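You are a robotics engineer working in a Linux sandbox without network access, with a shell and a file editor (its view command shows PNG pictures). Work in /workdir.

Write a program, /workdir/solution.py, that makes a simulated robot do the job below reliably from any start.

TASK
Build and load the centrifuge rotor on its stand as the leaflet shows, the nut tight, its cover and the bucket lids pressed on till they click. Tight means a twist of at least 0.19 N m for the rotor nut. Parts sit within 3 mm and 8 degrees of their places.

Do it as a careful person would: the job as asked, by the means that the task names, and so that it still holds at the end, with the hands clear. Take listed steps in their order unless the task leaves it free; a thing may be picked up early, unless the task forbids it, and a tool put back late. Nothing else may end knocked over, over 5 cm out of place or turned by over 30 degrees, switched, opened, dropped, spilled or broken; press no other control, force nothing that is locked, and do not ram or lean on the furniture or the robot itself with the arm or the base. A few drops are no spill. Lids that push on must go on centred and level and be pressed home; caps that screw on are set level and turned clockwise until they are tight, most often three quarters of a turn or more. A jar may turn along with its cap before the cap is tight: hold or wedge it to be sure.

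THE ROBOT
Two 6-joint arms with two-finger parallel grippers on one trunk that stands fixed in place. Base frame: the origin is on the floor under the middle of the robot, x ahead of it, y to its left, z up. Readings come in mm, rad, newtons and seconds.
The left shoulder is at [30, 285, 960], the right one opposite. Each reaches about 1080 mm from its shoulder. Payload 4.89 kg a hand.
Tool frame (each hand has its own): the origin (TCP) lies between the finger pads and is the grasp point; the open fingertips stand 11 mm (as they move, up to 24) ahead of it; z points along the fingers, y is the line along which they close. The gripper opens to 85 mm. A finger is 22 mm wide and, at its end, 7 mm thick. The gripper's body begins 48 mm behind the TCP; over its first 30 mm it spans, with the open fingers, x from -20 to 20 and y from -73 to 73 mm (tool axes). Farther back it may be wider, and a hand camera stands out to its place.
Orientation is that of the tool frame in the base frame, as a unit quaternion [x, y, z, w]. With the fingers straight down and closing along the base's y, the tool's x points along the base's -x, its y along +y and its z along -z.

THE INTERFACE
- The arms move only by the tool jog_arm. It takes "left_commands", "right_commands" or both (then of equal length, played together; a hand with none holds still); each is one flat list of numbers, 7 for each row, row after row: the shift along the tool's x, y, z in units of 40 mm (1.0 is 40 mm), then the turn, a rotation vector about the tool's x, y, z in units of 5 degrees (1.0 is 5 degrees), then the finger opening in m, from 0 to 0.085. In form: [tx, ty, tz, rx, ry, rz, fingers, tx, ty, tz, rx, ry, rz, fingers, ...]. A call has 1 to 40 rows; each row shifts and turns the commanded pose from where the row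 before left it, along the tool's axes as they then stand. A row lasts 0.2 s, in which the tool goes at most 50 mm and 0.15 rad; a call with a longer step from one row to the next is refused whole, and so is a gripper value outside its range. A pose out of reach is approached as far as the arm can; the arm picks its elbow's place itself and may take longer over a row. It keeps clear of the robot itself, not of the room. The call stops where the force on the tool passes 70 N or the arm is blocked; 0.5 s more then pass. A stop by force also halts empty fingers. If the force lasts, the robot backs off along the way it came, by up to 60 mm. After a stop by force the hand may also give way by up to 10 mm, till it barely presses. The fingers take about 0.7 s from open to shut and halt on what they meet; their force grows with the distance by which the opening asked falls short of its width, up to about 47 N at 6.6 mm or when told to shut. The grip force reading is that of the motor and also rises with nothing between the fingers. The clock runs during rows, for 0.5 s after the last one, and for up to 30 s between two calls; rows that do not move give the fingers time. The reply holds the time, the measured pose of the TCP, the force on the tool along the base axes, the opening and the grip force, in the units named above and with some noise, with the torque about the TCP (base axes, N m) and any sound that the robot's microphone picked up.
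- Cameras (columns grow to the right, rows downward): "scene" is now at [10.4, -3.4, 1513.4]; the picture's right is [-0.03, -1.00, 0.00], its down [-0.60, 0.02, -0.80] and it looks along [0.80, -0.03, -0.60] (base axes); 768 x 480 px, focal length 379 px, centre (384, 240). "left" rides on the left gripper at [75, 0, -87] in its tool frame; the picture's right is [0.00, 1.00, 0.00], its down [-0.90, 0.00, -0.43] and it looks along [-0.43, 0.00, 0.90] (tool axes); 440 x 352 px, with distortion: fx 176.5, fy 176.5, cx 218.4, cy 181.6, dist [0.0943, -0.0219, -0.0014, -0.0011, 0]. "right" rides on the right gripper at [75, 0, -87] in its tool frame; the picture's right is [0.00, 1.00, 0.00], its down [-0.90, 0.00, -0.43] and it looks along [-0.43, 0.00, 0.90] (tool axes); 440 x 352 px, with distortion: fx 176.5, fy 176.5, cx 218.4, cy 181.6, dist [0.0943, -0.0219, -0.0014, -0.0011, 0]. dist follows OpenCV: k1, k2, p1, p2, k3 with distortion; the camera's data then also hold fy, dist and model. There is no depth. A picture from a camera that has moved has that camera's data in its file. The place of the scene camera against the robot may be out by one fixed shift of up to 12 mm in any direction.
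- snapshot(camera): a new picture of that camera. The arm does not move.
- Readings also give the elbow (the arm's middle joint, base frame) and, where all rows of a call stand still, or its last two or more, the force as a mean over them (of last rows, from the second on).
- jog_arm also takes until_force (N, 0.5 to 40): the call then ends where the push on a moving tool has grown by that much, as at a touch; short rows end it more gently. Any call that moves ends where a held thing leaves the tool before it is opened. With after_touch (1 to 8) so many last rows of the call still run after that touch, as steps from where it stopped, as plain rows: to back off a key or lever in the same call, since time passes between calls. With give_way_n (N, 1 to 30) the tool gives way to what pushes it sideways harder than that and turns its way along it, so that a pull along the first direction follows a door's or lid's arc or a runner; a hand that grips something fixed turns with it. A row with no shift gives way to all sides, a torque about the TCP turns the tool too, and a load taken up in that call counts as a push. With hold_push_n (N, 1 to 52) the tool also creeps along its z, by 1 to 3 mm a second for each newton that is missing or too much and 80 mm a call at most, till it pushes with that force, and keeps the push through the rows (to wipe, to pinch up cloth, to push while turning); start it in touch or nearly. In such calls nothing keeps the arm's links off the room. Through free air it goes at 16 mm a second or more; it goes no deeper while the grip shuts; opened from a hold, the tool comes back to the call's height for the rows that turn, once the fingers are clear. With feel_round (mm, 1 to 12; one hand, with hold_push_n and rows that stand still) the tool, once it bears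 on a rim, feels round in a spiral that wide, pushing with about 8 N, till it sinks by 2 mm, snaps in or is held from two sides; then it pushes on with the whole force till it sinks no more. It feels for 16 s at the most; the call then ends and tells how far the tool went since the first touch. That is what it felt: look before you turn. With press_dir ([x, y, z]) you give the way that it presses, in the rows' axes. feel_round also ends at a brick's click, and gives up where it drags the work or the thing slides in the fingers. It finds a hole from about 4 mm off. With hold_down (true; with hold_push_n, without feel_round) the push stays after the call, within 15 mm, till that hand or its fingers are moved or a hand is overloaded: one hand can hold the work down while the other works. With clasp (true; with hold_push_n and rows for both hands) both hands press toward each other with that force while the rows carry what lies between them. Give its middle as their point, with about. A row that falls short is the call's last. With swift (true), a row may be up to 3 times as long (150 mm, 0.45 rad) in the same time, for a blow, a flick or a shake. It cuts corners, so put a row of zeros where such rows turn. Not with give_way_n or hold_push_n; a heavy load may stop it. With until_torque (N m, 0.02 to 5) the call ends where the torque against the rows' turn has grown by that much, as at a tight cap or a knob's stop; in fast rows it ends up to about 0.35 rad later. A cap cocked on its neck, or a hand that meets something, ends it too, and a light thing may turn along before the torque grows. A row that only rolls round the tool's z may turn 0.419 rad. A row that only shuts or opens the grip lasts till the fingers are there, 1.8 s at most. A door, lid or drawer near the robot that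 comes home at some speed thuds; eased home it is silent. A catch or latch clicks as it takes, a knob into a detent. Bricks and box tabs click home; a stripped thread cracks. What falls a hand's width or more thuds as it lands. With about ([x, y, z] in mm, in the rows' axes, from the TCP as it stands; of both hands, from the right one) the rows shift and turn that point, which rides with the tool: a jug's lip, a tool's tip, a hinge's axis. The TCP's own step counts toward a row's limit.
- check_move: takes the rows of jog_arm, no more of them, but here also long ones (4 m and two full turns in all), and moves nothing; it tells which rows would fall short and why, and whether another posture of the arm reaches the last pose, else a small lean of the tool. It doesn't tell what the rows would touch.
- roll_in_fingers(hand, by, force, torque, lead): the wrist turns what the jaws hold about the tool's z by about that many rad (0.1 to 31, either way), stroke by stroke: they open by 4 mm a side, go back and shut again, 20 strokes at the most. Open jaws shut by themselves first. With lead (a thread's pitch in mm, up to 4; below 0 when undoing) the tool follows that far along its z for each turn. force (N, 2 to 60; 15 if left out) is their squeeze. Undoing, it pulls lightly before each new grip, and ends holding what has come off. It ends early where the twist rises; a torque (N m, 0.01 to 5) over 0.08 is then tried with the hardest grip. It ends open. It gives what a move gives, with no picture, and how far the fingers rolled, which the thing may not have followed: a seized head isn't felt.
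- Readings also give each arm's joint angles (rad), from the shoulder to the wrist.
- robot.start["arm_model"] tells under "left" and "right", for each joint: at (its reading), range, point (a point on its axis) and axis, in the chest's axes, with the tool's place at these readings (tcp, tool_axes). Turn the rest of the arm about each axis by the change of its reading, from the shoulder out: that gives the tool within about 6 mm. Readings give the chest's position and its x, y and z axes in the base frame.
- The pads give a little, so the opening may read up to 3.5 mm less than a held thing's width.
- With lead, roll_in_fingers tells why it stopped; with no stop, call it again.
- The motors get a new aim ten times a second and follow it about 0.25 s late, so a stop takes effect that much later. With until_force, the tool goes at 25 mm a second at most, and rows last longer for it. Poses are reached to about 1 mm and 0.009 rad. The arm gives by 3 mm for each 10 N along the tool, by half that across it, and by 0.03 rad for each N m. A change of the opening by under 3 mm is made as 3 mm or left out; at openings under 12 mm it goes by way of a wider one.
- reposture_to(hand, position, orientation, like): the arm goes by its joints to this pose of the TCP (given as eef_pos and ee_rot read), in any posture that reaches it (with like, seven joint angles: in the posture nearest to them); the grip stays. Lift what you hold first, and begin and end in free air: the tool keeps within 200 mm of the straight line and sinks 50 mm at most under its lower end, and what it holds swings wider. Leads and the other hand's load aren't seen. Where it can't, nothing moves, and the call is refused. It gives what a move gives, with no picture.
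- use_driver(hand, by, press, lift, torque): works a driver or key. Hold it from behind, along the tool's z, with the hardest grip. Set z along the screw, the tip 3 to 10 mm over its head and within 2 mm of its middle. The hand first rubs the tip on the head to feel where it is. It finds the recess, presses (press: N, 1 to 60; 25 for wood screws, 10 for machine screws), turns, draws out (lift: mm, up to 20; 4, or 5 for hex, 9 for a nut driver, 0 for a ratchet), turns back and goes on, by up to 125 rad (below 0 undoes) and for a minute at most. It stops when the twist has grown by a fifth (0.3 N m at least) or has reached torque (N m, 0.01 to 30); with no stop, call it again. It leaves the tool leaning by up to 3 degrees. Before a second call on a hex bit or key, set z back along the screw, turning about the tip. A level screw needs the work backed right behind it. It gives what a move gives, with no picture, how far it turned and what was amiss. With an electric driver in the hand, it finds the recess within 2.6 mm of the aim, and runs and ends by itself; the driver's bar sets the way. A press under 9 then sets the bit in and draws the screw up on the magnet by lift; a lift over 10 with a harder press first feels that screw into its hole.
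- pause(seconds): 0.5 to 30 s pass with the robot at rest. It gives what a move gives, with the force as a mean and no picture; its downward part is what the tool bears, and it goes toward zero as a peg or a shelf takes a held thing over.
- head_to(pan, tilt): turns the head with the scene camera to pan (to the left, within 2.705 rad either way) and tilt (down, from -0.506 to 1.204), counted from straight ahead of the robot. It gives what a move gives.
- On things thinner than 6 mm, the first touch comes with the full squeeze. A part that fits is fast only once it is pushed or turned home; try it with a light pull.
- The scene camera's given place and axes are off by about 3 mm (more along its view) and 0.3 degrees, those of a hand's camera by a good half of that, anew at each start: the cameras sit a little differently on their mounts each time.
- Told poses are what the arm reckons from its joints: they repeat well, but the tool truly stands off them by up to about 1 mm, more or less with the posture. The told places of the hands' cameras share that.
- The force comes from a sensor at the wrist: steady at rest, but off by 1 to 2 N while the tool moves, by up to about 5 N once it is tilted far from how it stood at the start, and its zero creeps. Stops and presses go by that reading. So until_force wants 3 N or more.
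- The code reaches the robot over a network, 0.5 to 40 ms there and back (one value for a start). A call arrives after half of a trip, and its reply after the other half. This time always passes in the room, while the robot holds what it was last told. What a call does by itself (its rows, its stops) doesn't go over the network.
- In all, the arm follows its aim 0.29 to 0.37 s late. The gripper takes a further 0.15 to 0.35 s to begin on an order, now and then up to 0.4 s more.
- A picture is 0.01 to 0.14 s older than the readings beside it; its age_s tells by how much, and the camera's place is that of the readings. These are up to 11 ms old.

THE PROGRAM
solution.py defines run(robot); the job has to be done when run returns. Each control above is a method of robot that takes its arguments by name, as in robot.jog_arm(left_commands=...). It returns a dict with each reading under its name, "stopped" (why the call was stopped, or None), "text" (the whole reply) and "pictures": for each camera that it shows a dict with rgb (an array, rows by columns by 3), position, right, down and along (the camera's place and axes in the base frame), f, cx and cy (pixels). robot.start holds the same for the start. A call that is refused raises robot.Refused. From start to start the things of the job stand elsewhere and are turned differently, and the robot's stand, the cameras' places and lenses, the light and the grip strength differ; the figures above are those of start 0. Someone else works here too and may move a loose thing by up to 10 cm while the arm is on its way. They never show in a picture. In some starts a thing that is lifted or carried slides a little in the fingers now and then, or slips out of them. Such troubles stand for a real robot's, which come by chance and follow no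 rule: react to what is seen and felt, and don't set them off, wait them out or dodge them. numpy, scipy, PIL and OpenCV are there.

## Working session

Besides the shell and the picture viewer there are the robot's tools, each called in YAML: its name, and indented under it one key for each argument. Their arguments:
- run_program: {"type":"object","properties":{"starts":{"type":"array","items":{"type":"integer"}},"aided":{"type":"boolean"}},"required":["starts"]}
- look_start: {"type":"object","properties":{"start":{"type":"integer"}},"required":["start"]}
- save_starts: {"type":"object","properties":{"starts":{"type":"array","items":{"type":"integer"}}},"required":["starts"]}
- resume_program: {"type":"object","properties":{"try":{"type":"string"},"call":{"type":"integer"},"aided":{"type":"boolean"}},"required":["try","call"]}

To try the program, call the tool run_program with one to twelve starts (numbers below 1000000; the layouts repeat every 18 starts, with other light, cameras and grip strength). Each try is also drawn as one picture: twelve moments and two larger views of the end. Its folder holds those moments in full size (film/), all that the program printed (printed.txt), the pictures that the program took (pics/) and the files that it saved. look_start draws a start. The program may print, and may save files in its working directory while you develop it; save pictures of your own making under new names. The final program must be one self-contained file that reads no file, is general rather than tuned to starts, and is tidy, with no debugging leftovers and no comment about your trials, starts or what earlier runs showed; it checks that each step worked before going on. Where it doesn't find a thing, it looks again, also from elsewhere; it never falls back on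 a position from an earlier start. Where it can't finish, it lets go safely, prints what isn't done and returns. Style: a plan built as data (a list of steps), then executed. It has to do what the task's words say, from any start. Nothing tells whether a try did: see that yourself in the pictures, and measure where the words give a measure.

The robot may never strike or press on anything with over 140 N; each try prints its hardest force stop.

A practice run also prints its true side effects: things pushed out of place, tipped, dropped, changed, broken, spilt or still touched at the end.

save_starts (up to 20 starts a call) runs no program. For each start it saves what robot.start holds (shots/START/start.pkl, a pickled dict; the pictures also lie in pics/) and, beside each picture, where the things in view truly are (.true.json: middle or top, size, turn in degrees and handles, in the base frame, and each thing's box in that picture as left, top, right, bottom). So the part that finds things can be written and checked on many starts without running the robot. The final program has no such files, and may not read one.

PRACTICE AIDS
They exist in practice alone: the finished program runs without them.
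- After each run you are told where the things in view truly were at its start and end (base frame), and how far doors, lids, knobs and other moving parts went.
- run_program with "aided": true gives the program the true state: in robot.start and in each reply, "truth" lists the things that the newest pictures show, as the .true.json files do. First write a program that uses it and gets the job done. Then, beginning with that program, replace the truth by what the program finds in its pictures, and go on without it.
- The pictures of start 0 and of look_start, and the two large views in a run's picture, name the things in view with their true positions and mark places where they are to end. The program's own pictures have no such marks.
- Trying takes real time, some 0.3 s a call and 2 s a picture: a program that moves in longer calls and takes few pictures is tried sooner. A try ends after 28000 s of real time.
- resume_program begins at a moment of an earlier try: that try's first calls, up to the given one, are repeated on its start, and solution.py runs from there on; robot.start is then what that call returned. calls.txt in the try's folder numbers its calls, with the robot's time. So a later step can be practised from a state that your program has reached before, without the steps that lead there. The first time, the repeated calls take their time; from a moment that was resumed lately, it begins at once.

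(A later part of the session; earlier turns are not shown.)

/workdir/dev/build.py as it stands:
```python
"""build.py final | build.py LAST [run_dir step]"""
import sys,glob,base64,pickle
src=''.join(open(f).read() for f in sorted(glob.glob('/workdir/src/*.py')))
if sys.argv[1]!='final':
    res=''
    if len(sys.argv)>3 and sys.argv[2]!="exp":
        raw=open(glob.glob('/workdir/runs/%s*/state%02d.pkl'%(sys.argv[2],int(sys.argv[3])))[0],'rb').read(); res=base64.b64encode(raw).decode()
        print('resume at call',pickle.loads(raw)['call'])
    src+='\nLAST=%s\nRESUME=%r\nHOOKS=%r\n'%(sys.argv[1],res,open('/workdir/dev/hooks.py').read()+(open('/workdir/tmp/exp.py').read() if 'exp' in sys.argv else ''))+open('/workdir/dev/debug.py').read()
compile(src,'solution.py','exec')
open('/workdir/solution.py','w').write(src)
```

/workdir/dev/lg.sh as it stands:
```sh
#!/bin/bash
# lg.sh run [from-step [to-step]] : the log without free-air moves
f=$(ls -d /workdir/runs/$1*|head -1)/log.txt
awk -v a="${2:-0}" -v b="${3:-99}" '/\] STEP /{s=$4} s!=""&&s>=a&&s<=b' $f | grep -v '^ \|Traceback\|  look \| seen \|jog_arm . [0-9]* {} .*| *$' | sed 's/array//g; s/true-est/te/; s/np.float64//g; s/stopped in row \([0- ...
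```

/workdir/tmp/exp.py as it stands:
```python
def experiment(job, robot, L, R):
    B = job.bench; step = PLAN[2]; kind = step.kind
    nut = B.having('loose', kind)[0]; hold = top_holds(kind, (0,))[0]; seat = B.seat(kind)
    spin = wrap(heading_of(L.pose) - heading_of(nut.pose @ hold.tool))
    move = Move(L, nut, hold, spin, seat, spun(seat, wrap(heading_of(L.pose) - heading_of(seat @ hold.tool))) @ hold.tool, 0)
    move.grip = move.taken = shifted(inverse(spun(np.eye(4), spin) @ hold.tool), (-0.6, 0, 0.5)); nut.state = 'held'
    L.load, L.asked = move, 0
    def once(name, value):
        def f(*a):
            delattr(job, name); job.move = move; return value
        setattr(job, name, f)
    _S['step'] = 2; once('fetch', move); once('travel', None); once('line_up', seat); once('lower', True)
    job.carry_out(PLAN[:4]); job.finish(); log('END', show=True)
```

```bash
cd /workdir && W=230 bash dev/lg.sh 062_start29 2 4 | head -120; grep -n "seen" runs/062_start29/log.txt | head -16 | cut -c1-600
```

```text
[87 242s] STEP 2 nut None
[87 242s] choose left nut at [720. 164. 910.] tilt 0: h-20 l0 -> [ 821. 50. 1004.] tilt 0 h-30 l0 merit 33.4
[91 250s] jog_arm l 11 {'until_force': 8} [720.5 163.6 925.9] F [-0.2 0. 0.3] o 47.60 | 
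[95 255s] grip [-0.14 0.08 0.51] tilt 0.4 sup 0.68 149 te [-0.56 0.49 0.86] dyaw 0.0 tilt 0
[96 257s] jog_arm l 15 {} [ 771.2 106.5 1028.5] F [-0.4 -0.2 0.3] o 0.00 | stopped in row 7 (left hand): the held thing left the tool; the commanded pose is now the measured one
[96 257s] TROUBLE nut: it has slipped out of the fingers
[97 259s] pause l 0 {'seconds': 1} [ 771.2 106.4 1028.6] F [-0.3 -0.1 0.2] o 0.00 | 
[99 261s] sight [-0.54 -0.24 -0.46] sup 0.32 rotor [-0.8] ('nut', ([ -0.97, 0.88, 104.29]), 'te [-112.58 278.54 -99.97] dyaw 0.0 tilt 90')
[101 266s] sight [-0.29 0.31 -0.67] sup 0.35 rotor [-0.7] ('nut', ([ -1.03, -0.14, 104.26]), 'te [-112.78 279. -99.73] dyaw 0.0 tilt 90')
[103 270s] SURVEY [('l', [707.0, 329.0], 90, 0.73, 4.2)] missing False
[103 270s] choose left nut at [707. 329. 915.] tilt 90: h22 l44 -> [646. 400. 900.] tilt 0 h-0 l46 merit 24.9
[105 288s] studied loose [707. 329. 915.] 90 0.75 te [ 0.22 0.5 -0.61] dyaw 0.0 tilt 90
[105 288s] choose left nut at [707. 329. 915.] tilt 90: h21 l44 -> [646. 400. 900.] tilt 0 h-0 l46 merit 25.2
[109 303s] jog_arm l 12 {'until_force': 8} [692.6 323.5 928.4] F [ 0.2 0.1 -1.9] o 46.00 | 
[114 309s] grip [ 1.02 -0.07 -0.37] tilt 1.1 sup 0.73 147 te [ 0.14 0.37 -0.04] dyaw 0.0 tilt 90
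[115 312s] jog_arm l 25 {} [677.2 356.7 953.1] F [ 0.5 -0.6 0.6] o 0.00 | stopped in row 11 (left hand): the held thing left the tool; the commanded pose is now the measured one
[115 312s] TROUBLE nut: it has slipped out of the fingers
[116 313s] pause l 0 {'seconds': 1} [677.2 356.6 953.1] F [ 0.4 -0.3 -0.1] o 0.00 | 
[118 317s] SURVEY [('l', [661.0, 356.0], 121, 0.79, 3.8)] missing False
[118 317s] choose left nut at [661. 356. 914.] tilt 121: h63 l11 -> [656. 365. 915.] tilt 90 h-0 l20 merit 31.0
[120 326s] studied loose [661. 355. 914.] 121 0.61 te [ 0.06 -0.46 -0.14] dyaw 0.0 tilt 122
[120 326s] choose left nut at [661. 355. 914.] tilt 121: h64 l11 -> [656. 365. 915.] tilt 90 h-0 l20 merit 29.1
[124 342s] jog_arm l 12 {'until_force': 8} [659.1 351.7 929.5] F [ 0.1 -0.2 -0.3] o 46.40 | 
[128 346s] grip [-5.09 -0.04 6.04] tilt 0.4 sup 0.80 128 te [-2.42 -4.84 4.98] dyaw 0.0 tilt 122
[130 353s] jog_arm l 7 {'until_force': 5} [648.2 365.2 933.4] F [0.2 0.2 0.1] o 28.00 | 
[132 357s] choose left nut at [646. 365. 915.] tilt 90: h-0 l44 -> [646. 365. 900.] tilt 0 h-10 l46 merit 25.7
[134 363s] studied loose [644. 365. 915.] 90 0.71 te [ 0.71 0.74 -0.64] dyaw 0.0 tilt 90
[134 363s] choose left nut at [644. 365. 915.] tilt 90: h2 l44 -> [646. 365. 900.] tilt 0 h-10 l46 merit 26.5
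[138 378s] jog_arm l 12 {'until_force': 8} [629.5 365.4 928.2] F [-0.3 0. -1.7] o 46.00 | 
[142 382s] grip [1.5 0.02 0.54] tilt 0.8 sup 0.65 148 te [-0.32 0.15 0.12] dyaw 0.0 tilt 90
[144 390s] jog_arm l 7 {'until_force': 5} [659.6 362.1 926.1] F [0.9 0.2 2.4] o 27.60 | touch@6
[146 393s] choose left nut at [646. 365. 910.] tilt 0: h-10 l0 -> [ 821. 50. 1004.] tilt 0 h-30 l0 merit 31.3
[148 397s] TROUBLE nut: the nut is not as it was
[148 397s] choose left nut at [643. 365. 910.] tilt 180: h-10 l42 -> [656. 365. 915.] tilt 90 h-0 l48 merit 26.9
[152 411s] studied loose [646. 364. 910.] 0 0.75 te [ 0.22 -0.09 0.02] dyaw 0.0 tilt 0
[152 411s] choose left nut at [646. 364. 910.] tilt 0: h-10 l0 -> [ 821. 50. 1004.] tilt 0 h-30 l0 merit 30.3
[156 425s] jog_arm l 11 {'until_force': 8} [646.3 365.2 925. ] F [-0.1 0.2 0.2] o 46.40 | 
[161 430s] grip [-0.25 -0.04 0.69] tilt 0.7 sup 0.75 138 te [-1.77 0.17 0.65] dyaw 0.0 tilt 0
[163 436s] grip [-0.43 -0.04 0.94] tilt 0.8 sup 0.75 138 te [-1.6 0.55 1.5 ] dyaw 0.0 tilt 1
[163 436s] sight [-0.56 -0.11 -0.32] sup 0.76 rotor [-0.5] None
[165 439s] jog_arm l 9 {'until_force': 4} [ 820.2 49.9 1037.5] F [0.6 0.1 0.5] o 27.60 | touch@6
[166 440s] lowered True 7.09
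[167 440s] grip [-0.29 -0.01 0.75] tilt 1.4 sup 0.72 141 te [-0.91 0.33 0.6 ] dyaw 0.0 tilt 0
[168 507s] roll_in_fingers l 0 {'hand': 'left', 'by': 31, 'force': 20, 'torque': 0.3, 'lead': 1.25} [ 819.5 50.2 1033.8] F [-0.2 0.6 0. ] o 42.00 | fingers rolled: 18.151 strokes: 7
[169 571s] roll_in_fingers l 0 {'hand': 'left', 'by': 31, 'force': 20, 'torque': 0.3, 'lead': 1.25} [ 819.8 50.3 1032.8] F [-0.5 0.3 0.2] o 42.00 | fingers rolled: 15.708 strokes: 6
[170 605s] roll_in_fingers l 0 {'hand': 'left', 'by': 31, 'force': 20, 'torque': 0.3, 'lead': 1.25} [ 820.2 50.3 1032.3] F [-0.6 0.2 0. ] o 42.00 | fingers rolled: 3.526 strokes: 4 stopped: the twist at the wrist rose to the torqu
[173 609s] sight [-0.61 -0.03 -0.14] sup 0.88 rotor [-0.8] ('nut', ([ 0.51, 0.2 , 104.38]), 'te [-0.99 0.02 0.62] dyaw 0.0 tilt 0')
[173 609s] RESULT nut None [([820.0, 50.0], [1004.0, 1025.0], 39.0, 0)]
[173 609s] STEP 3 cover None
[173 609s] choose left cover at [672. 25. 906.] tilt 0: h-40 l3 -> [ 821. 50. 1018.] tilt 0 h-30 l3 merit 33.4
[177 618s] jog_arm l 9 {'until_force': 8} [671.3 25.5 925. ] F [-0.2 0.1 0.1] o 46.00 | 
[181 623s] grip [-0.33 0.04 -0.42] tilt 0.4 sup 1.00 36 te [-0.34 -0.22 0.43] dyaw 0.0 tilt 0
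[183 626s] grip [-0.21 0.05 -0.54] tilt 0.6 sup 1.00 36 te [-0.38 0.01 0.43] dyaw 0.0 tilt 0
[183 626s] sight [-0.48 0.04 -0.49] sup 0.76 rotor [-0.7] None
[185 630s] jog_arm l 9 {'until_force': 6} [ 820.4 49.9 1044.7] F [-0.5 -0.1 1.1] o 28.80 | touch@9
[186 632s] lowered True 2.12
[187 632s] grip [ 0.15 0.1 -0.76] tilt 0.8 sup 1.00 36 te [-0.23 0.11 0.02] dyaw 0.0 tilt 0
[192 641s] jog_arm l 10 {'until_force': 4} [ 826.5 47.1 1057. ] F [-0.3 0.2 0.7] o 0.00 | touch@9
[193 644s] jog_arm l 10 {'hold_push_n': 15} [ 826.1 47.1 1056.5] F [ 2.3 -0.9 14.1] o 0.00 | 
[194 646s] jog_arm l 10 {'hold_push_n': 30} [ 826.3 47.1 1055.2] F [ 4.7 -1.9 30.5] o 0.00 | heard: snap
[195 649s] jog_arm l 10 {'hold_push_n': 45} [ 826.2 47.2 1055.1] F [ 5.8 -2.2 44. ] o 0.00 | 
[196 652s] jog_arm l 10 {'hold_push_n': 2} [ 826.6 47.1 1055.7] F [ 0.7 -0.4 2.9] o 0.00 | 
[198 653s] sight [-0.3 -0.26 -0.23] sup 1.00 rotor [-0.6] ('cover', ([ -0.02, 0.33, 117.99]), 'te [-0.77 0.11 1.1 ] dyaw 0.0 tilt 0')
[198 653s] RESULT cover None [([820.0, 50.0], [1018.0, 1031.0], -93.0, 0)]
[198 653s] STEP 4 bucket 0
[198 653s] choose left bucket at [871. -99. 938.] tilt 0: h-47 l28 -> [887. 49. 922.] tilt 0 h29 l28 merit 20.6
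[201 670s] studied loose [ 872. -100. 938.] 0 0.91 te [-1.28 0.97 0.51] dyaw 1.0 tilt 0
[201 670s] choose right bucket at [ 872. -100. 938.] tilt 0: h-43 l24 -> [887. 49. 922.] tilt 0 h29 l24 merit 22.4
[205 681s] jog_arm r 10 {'until_force': 8} [ 871. -100.1 985.3] F [0.1 0.2 0.5] o 61.20 | 
[209 686s] grip [ 1. -0.26 -0.51] tilt 0.4 sup 0.88 157 te [-0.82 0.95 0.25] dyaw 1.0 tilt 0
[210 688s] jog_arm r 19 {} [ 877.8 -43.2 1088.8] F [0.4 0.4 0.3] o 32.80 | stopped in row 8 (right hand): the held thing left the tool; the commanded pose is now the measured one
[210 688s] TROUBLE bucket for fork 0: it has slipped out of the fingers
[211 690s] pause l 0 {'seconds': 1} [ 448.8 448.7 1251.9] F [0.1 0.3 0.2] o 0.00 | 
[213 694s] sight [ 0.13 -0.36 -0.59] sup 0.17 rotor [-0.7] ('bucket', ([65.92, 2.14, 22.08]), 'te [ 13.86 -189.59 -32.13] dyaw -2.4 tilt 81')
[215 698s] sight [-0.97 0.7 -0.34] sup 0.09 rotor [-0.7] ('bucket', ([65.47, -2.11, 21.92]), 'te [ 15.4 -186.4 -32.21] dyaw -2.4 tilt 81')
[217 702s] SURVEY [('l', [1003.0, -359.0], 0, 0.99, 6.1), ('l', [993.0, -261.0], 0, 0.98, 6.6), ('l', [880.0, -216.0], 0, 0.81, 7.5), ('l', [904.0, -137.0], 90, (0.87), (5.9)), ('u', [869.0, 5.0], 90, (0.52), (1.3))] missing False
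[217 702s] choose right bucket at [ 904. -137. 922.] tilt 90: h90 l10 -> [ 860. -125. 922.] tilt 90 h-0 l0 merit 32.9
[219 720s] studied loose [ 905. -138. 922.] 90 0.82 te [-3.89 -0.21 6.18] dyaw 88.3 tilt 81
[219 720s] choose right bucket at [ 905. -138. 922.] tilt 90: h93 l10 -> [ 860. -125. 922.] tilt 90 h-0 l0 merit 32.2
[223 737s] jog_arm r 14 {'until_force': 8} [ 900.3 -124.6 937. ] F [-0.2 0. 0.1] o 60.40 | 
[229 744s] grip [1.78 0.16 0.45] tilt 9.9 sup 0.85 213 te [-0.68 0.77 0.21] dyaw -89.2 tilt 81
[231 752s] jog_arm r 7 {'until_force': 5} [ 834.4 -125.2 941.2] F [ 0.4 0. -0.1] o 44.40 | touch@4
[233 755s] choose right bucket at [ 821. -125. 922.] tilt 90: h-0 l32 -> [ 646. -405. 900.] tilt 0 h-0 l58 merit 22.0
[235 762s] studied loose [ 820. -148. 921.] 90 0.98 te [-0.12 0.3 1.71] dyaw 89.9 tilt 90
[235 762s] choose right bucket at [ 820. -148. 921.] tilt 90: h5 l32 -> [ 751. -195. 900.] tilt 0 h80 l58 merit 24.2
[239 776s] jog_arm r 13 {'until_force': 8} [ 777.2 -152. 935.6] F [0.3 0.1 0.8] o 61.20 | 
[243 781s] grip [-0.88 -0.04 -0.72] tilt 0.9 sup 0.68 149 te [-0.77 0.77 0.41] dyaw 88.7 tilt 90
[245 790s] jog_arm r 7 {'until_force': 5} [ 753.8 -181.2 981.4] F [0.1 0. 0.4] o 44.80 | touch@7
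[247 794s] choose right bucket at [ 751. -195. 939.] tilt 0: h20 l24 -> [887. 49. 922.] tilt 0 h19 l24 merit 24.0
[251 808s] studied loose [ 752. -195. 938.] 0 0.92 te [-1.34 0.47 0.63] dyaw 0.2 tilt 0
[251 808s] choose right bucket at [ 752. -195. 938.] tilt 0: h-45 l24 -> [887. 49. 922.] tilt 0 h29 l24 merit 21.2
[255 825s] jog_arm r 10 {'until_force': 8} [ 751. -194.9 985.5] F [-0.2 0.6 0.7] o 61.20 | 
[259 829s] grip [0.05 0.12 0.06] tilt 0.1 sup 0.99 155 te [-0.01 1.14 0.79] dyaw 0.2 tilt 0
[261 834s] grip [0.09 0.14 0.11] tilt 0.1 sup 0.97 155 te [-1.49 1.06 0.75] dyaw -0.2 tilt 0
[261 834s] sight [ 0.19 -0.32 -1.27] sup 0.74 rotor [-0.5] None
[263 842s] jog_arm r 31 {'until_force': 6} [ 886.1 47.4 1011.6] F [ 0.5 0.6 -0.6] o 44.40 | 
[264 843s] lowered True 5.07
[267 847s] sight [-0.1 -0.57 -0.59] sup 0.76 rotor [-1.6] ('bucket', ([65.84, -1.33, 22.11]), 'te [-0.83 1.09 -0.16] dyaw -1.5 tilt 1')
[267 847s] RESULT bucket 0 [([886.0, 49.0], [921.0, 1000.0], 178.0, 1)]
13:[12 30s]  seen [('sleeve', [776.4, -321.3], 0, 0.99, 6.6, '[-0.43  0.27  0.54] dyaw 0.0 tilt 0'), ('bucket', [1003.1, -359.7], 0, 0.99, 5.7, '[-1.07  0.68  0.8 ] dyaw -1.6 tilt 0'), ('sleeve', [879.1, -295.4], 0, 1.0, 5.6, '[-0.14  0.37  0.58] dyaw 0.0 tilt 0'), ('bucket', [871.5, -99.5], 0, 0.89, 5.3, '[-0.53  0.51  0.8 ] dyaw 4.0 tilt 0'), ('bucket', [991.5, -262.9], 0, 0.95, 5.2, '[-0.55  0.93  0.85] dyaw 1.9 tilt 0'), ('bucket', [879.4, -215.2], 0, 0.82, 4.5, '[-0.35  0.16  0.73] dyaw -80.1 tilt 0'), ('nut', [1010.0, -47.7], 0, 0.5, 1.2, '[-290.04  211.7     0.17] dyaw 0.0 tilt 0')]
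16:[14 35s]  seen [('lid', [605.4, -105.3], 0, 0.9, 8.4, ''), ('sleeve', [693.0, -36.2], 0, 0.98, 5.9, '[-1.    0.19  0.55] dyaw 0.0 tilt 0'), ('sleeve', [661.5, -189.6], 0, 1.0, 5.7, '[-1.52  0.65  0.55] dyaw 0.0 tilt 0'), ('lid', [690.7, -108.6], 0, 0.77, 5.6, ''), ('bucket', [992.3, -262.5], 0, 0.94, 5.0, '[-1.29  0.48  0.8 ] dyaw -0.6 tilt 0'), ('sleeve', [776.4, -321.3], 0, 0.99, 6.6, '[-0.43  0.27  0.54] dyaw 0.0 tilt 0'), ('sleeve', [879.1, -295.4], 0, 1.0, 5.6, '[-0.14  0.37  0.58] dyaw 0.0 tilt 0'), ('bucket', [879.9, -214.9], 0, 0.84, 4.2, '[-0.87 -0.15  0.78] dyaw 9.0 tilt 0'), ('bu
27:[23 63s]  seen [('rotor', [705.3, 308.7], 0, 0.82, 8.3, '[-0.3  -0.73  0.66] dyaw 0.4 tilt 0'), ('nut', [720.8, 164.0], 0, 0.72, 4.6, '[-0.8   0.04 -0.22] dyaw 0.0 tilt 0'), ('tube', [860.4, 204.0], 0, 0.97, 3.6, '[-0.39 -0.03 -0.09] dyaw 0.0 tilt 0'), ('tube', [870.6, 258.8], 0, 0.93, 3.1, '[ 0.4   0.23 -0.09] dyaw 0.0 tilt 0'), ('tube', [892.0, 368.3], 0, 0.79, 2.2, '[-0.99  0.65 -0.12] dyaw 0.0 tilt 0'), ('tube', [881.1, 313.0], 0, 0.73, 1.9, '[-0.11  0.96 -0.12] dyaw 0.0 tilt 0')]
30:[25 68s]  seen [('rotor', [705.5, 308.2], 0, 0.85, 9.2, '[-0.51 -0.16  0.75] dyaw 0.6 tilt 0'), ('nut', [720.7, 163.4], 0, 0.88, 6.0, '[-0.75  0.56 -0.21] dyaw 0.0 tilt 0'), ('tube', [871.1, 258.9], 0, 0.97, 3.5, '[-0.12  0.11 -0.11] dyaw 0.0 tilt 0'), ('washer', [645.0, 87.7], 0, 0.81, 3.4, '[-0.97  0.34  0.41] dyaw 0.0 tilt 0'), ('tube', [891.8, 368.9], 0, 0.94, 3.3, '[-0.81  0.11 -0.11] dyaw 0.0 tilt 0'), ('tube', [881.5, 314.0], 0, 0.9, 3.1, '[-0.51  0.05 -0.08] dyaw 0.0 tilt 0'), ('cover', [671.4, 25.0], 0, 0.83, 2.6, '[-0.45  0.03 -0.13] dyaw 0.0 tilt 0')]
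33:[27 74s]  seen [('rotor', [705.1, 308.9], 0, 0.83, 8.7, '[-0.14 -0.85  0.55] dyaw 0.3 tilt 0'), ('lid', [690.7, -108.3], 0, 0.84, 7.3, ''), ('lid', [605.4, -105.3], 0, 0.9, 8.4, ''), ('sleeve', [692.9, -36.2], 0, 1.0, 6.2, '[-0.9   0.19  0.37] dyaw 0.0 tilt 0'), ('washer', [644.6, 87.7], 0, 1.0, 3.9, '[-0.63  0.33  0.4 ] dyaw 0.0 tilt 0'), ('sleeve', [661.5, -189.6], 0, 1.0, 5.7, '[-1.52  0.65  0.55] dyaw 0.0 tilt 0'), ('nut', [720.7, 163.4], 0, 0.88, 6.0, '[-0.75  0.56 -0.21] dyaw 0.0 tilt 0'), ('cover', [672.5, 25.3], 0, 0.91, 3.1, '[-1.47 -0.29 -0.12] dyaw 0.0 tilt 0')]
36:[29 81s]  seen [('tube', [861.1, 204.1], 0, 1.0, 5.1, '[-1.1  -0.13 -0.38] dyaw 0.0 tilt 0'), ('bucket', [871.5, -99.5], 0, 0.89, 5.3, '[-0.53  0.51  0.8 ] dyaw 4.0 tilt 0'), ('tube', [871.6, 259.3], 0, 0.83, 3.9, '[-0.63 -0.31 -0.21] dyaw 0.0 tilt 0')]
39:[31 86s]  seen [('rotor', [704.7, 308.1], 0, 0.83, 7.7, '[ 0.29 -0.09  0.5 ] dyaw 0.2 tilt 0'), ('nut', [720.0, 163.7], 0, 0.92, 5.8, '[ 0.03  0.33 -0.13] dyaw 0.0 tilt 0'), ('tube', [880.7, 314.1], 0, 0.99, 5.7, '[ 0.34 -0.14 -0.66] dyaw 0.0 tilt 0'), ('tube', [870.4, 259.1], 0, 1.0, 4.7, '[ 0.62 -0.07 -0.37] dyaw 0.0 tilt 0'), ('tube', [861.1, 204.1], 0, 1.0, 5.1, '[-1.1  -0.13 -0.38] dyaw 0.0 tilt 0'), ('bucket', [871.5, -99.5], 0, 0.89, 5.3, '[-0.53  0.51  0.8 ] dyaw 4.0 tilt 0'), ('washer', [644.6, 87.7], 0, 1.0, 3.9, '[-0.63  0.33  0.4 ] dyaw 0.0 tilt 0'), ('cover', [672.5, 25.3], 0, 
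43:[34 101s]  seen [('lid', [689.8, -108.6], 0, 0.91, 8.2, ''), ('sleeve', [692.3, -35.6], 0, 0.98, 6.4, '[-0.28 -0.38  0.4 ] dyaw 0.0 tilt 0'), ('bucket', [871.4, -99.4], 0, 0.86, 6.3, '[-0.38  0.43  0.51] dyaw 4.7 tilt 0'), ('tube', [861.1, 204.1], 0, 1.0, 5.1, '[-1.1  -0.13 -0.38] dyaw 0.0 tilt 0'), ('washer', [644.6, 87.7], 0, 1.0, 3.9, '[-0.63  0.33  0.4 ] dyaw 0.0 tilt 0'), ('cover', [672.5, 25.3], 0, 0.91, 3.1, '[-1.47 -0.29 -0.12] dyaw 0.0 tilt 0')]
46:[36 107s]  seen [('nut', [719.9, 163.9], 0, 0.84, 5.7, '[ 0.11  0.05 -0.11] dyaw 0.0 tilt 0'), ('bucket', [871.4, -99.4], 0, 0.86, 6.3, '[-0.38  0.43  0.51] dyaw 4.7 tilt 0'), ('tube', [861.1, 204.1], 0, 1.0, 5.1, '[-1.1  -0.13 -0.38] dyaw 0.0 tilt 0')]
50:[39 120s]  seen [('rotor', [705.3, 308.4], 0, 0.87, 8.2, '[-0.33 -0.41  0.51] dyaw 0.6 tilt 0'), ('nut', [719.9, 163.9], 0, 0.84, 5.7, '[ 0.11  0.05 -0.11] dyaw 0.0 tilt 0'), ('washer', [644.6, 87.7], 0, 1.0, 3.9, '[-0.63  0.33  0.4 ] dyaw 0.0 tilt 0')]
54:[42 131s]  seen [('sleeve', [661.1, -189.9], 0, 0.93, 5.2, '[-1.06  0.91  0.3 ] dyaw 0.0 tilt 0'), ('sleeve', [692.3, -35.6], 0, 0.98, 6.4, '[-0.28 -0.38  0.4 ] dyaw 0.0 tilt 0'), ('lid', [605.4, -105.3], 0, 0.9, 8.4, ''), ('lid', [700.6, -282.2], 0, 0.7, 4.8, ''), ('nut', [719.9, 163.9], 0, 0.84, 5.7, '[ 0.11  0.05 -0.11] dyaw 0.0 tilt 0'), ('lid', [689.8, -108.6], 0, 0.91, 8.2, ''), ('washer', [644.6, 87.7], 0, 1.0, 3.9, '[-0.63  0.33  0.4 ] dyaw 0.0 tilt 0'), ('cover', [672.5, 25.3], 0, 0.91, 3.1, '[-1.47 -0.29 -0.12] dyaw 0.0 tilt 0')]
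58:[45 145s]  seen [('tube', [891.7, 369.3], 0, 1.0, 4.8, '[-0.67 -0.35 -0.31] dyaw 0.0 tilt 0'), ('tube', [880.7, 314.1], 0, 0.99, 5.7, '[ 0.34 -0.14 -0.66] dyaw 0.0 tilt 0')]
61:[47 150s]  seen [('rotor', [705.3, 308.4], 0, 0.87, 8.2, '[-0.33 -0.41  0.51] dyaw 0.6 tilt 0')]
65:[50 161s]  seen [('lid', [605.4, -105.3], 0, 0.9, 8.4, ''), ('sleeve', [661.3, -188.9], 0, 0.95, 5.6, '[-1.31 -0.07  0.31] dyaw 0.0 tilt 0'), ('sleeve', [776.4, -321.3], 0, 0.99, 6.6, '[-0.43  0.27  0.54] dyaw 0.0 tilt 0'), ('lid', [689.8, -108.6], 0, 0.91, 8.2, ''), ('lid', [700.6, -282.2], 0, 0.7, 4.8, ''), ('lid', [727.8, -439.4], 0, 0.54, 2.1, ''), ('washer', [880.2, -294.5], 0, 0.62, 1.2, '[-236.22  382.51    0.35] dyaw 0.0 tilt 0')]
68:[52 167s]  seen [('sleeve', [879.3, -294.7], 0, 0.99, 6.9, '[-0.33 -0.26  0.36] dyaw 0.0 tilt 0'), ('bucket', [992.8, -261.4], 0, 0.98, 6.6, '[-1.84 -0.6   0.62] dyaw -0.1 tilt 0'), ('bucket', [1003.4, -359.4], 0, 0.99, 6.1, '[-1.42  0.43  0.64] dyaw -2.3 tilt 0')]
71:[54 173s]  seen [('sleeve', [880.6, -292.8], 0, 0.99, 5.8, '[-1.64 -2.25  0.23] dyaw 0.0 tilt 0'), ('sleeve', [777.4, -320.2], 0, 0.93, 5.7, '[-1.37 -0.78  0.26] dyaw 0.0 tilt 0'), ('lid', [727.2, -437.5], 0, 0.55, 2.7, '')]
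```

```bash
cd /workdir && python3 dev/build.py final && rm -rf old/src11 && cp -r src old/src11 && cp solution.py old/final_063.py && wc -l solution.py && grep -n "open(\|pickle\|truth\|import " solution.py; python3 -m pyflakes solution.py 2>&1 | head
```

```text
1983 solution.py
1:import copy
2:import itertools
3:import math
4:import re
5:from collections import Counter
6:from contextlib import contextmanager, suppress
7:from dataclasses import dataclass, replace
8:from functools import lru_cache
10:import cv2
11:import numpy as np
12:from scipy.ndimage import map_coordinates
13:from scipy.spatial import ConvexHull
14:from scipy.spatial.transform import Rotation
1253:            found = [sighting for sighting in found if self.in_the_open(kind.middle(sighting.pose))]
1281:    def in_the_open(self, place):
python3.13: No module named pyflakes
```

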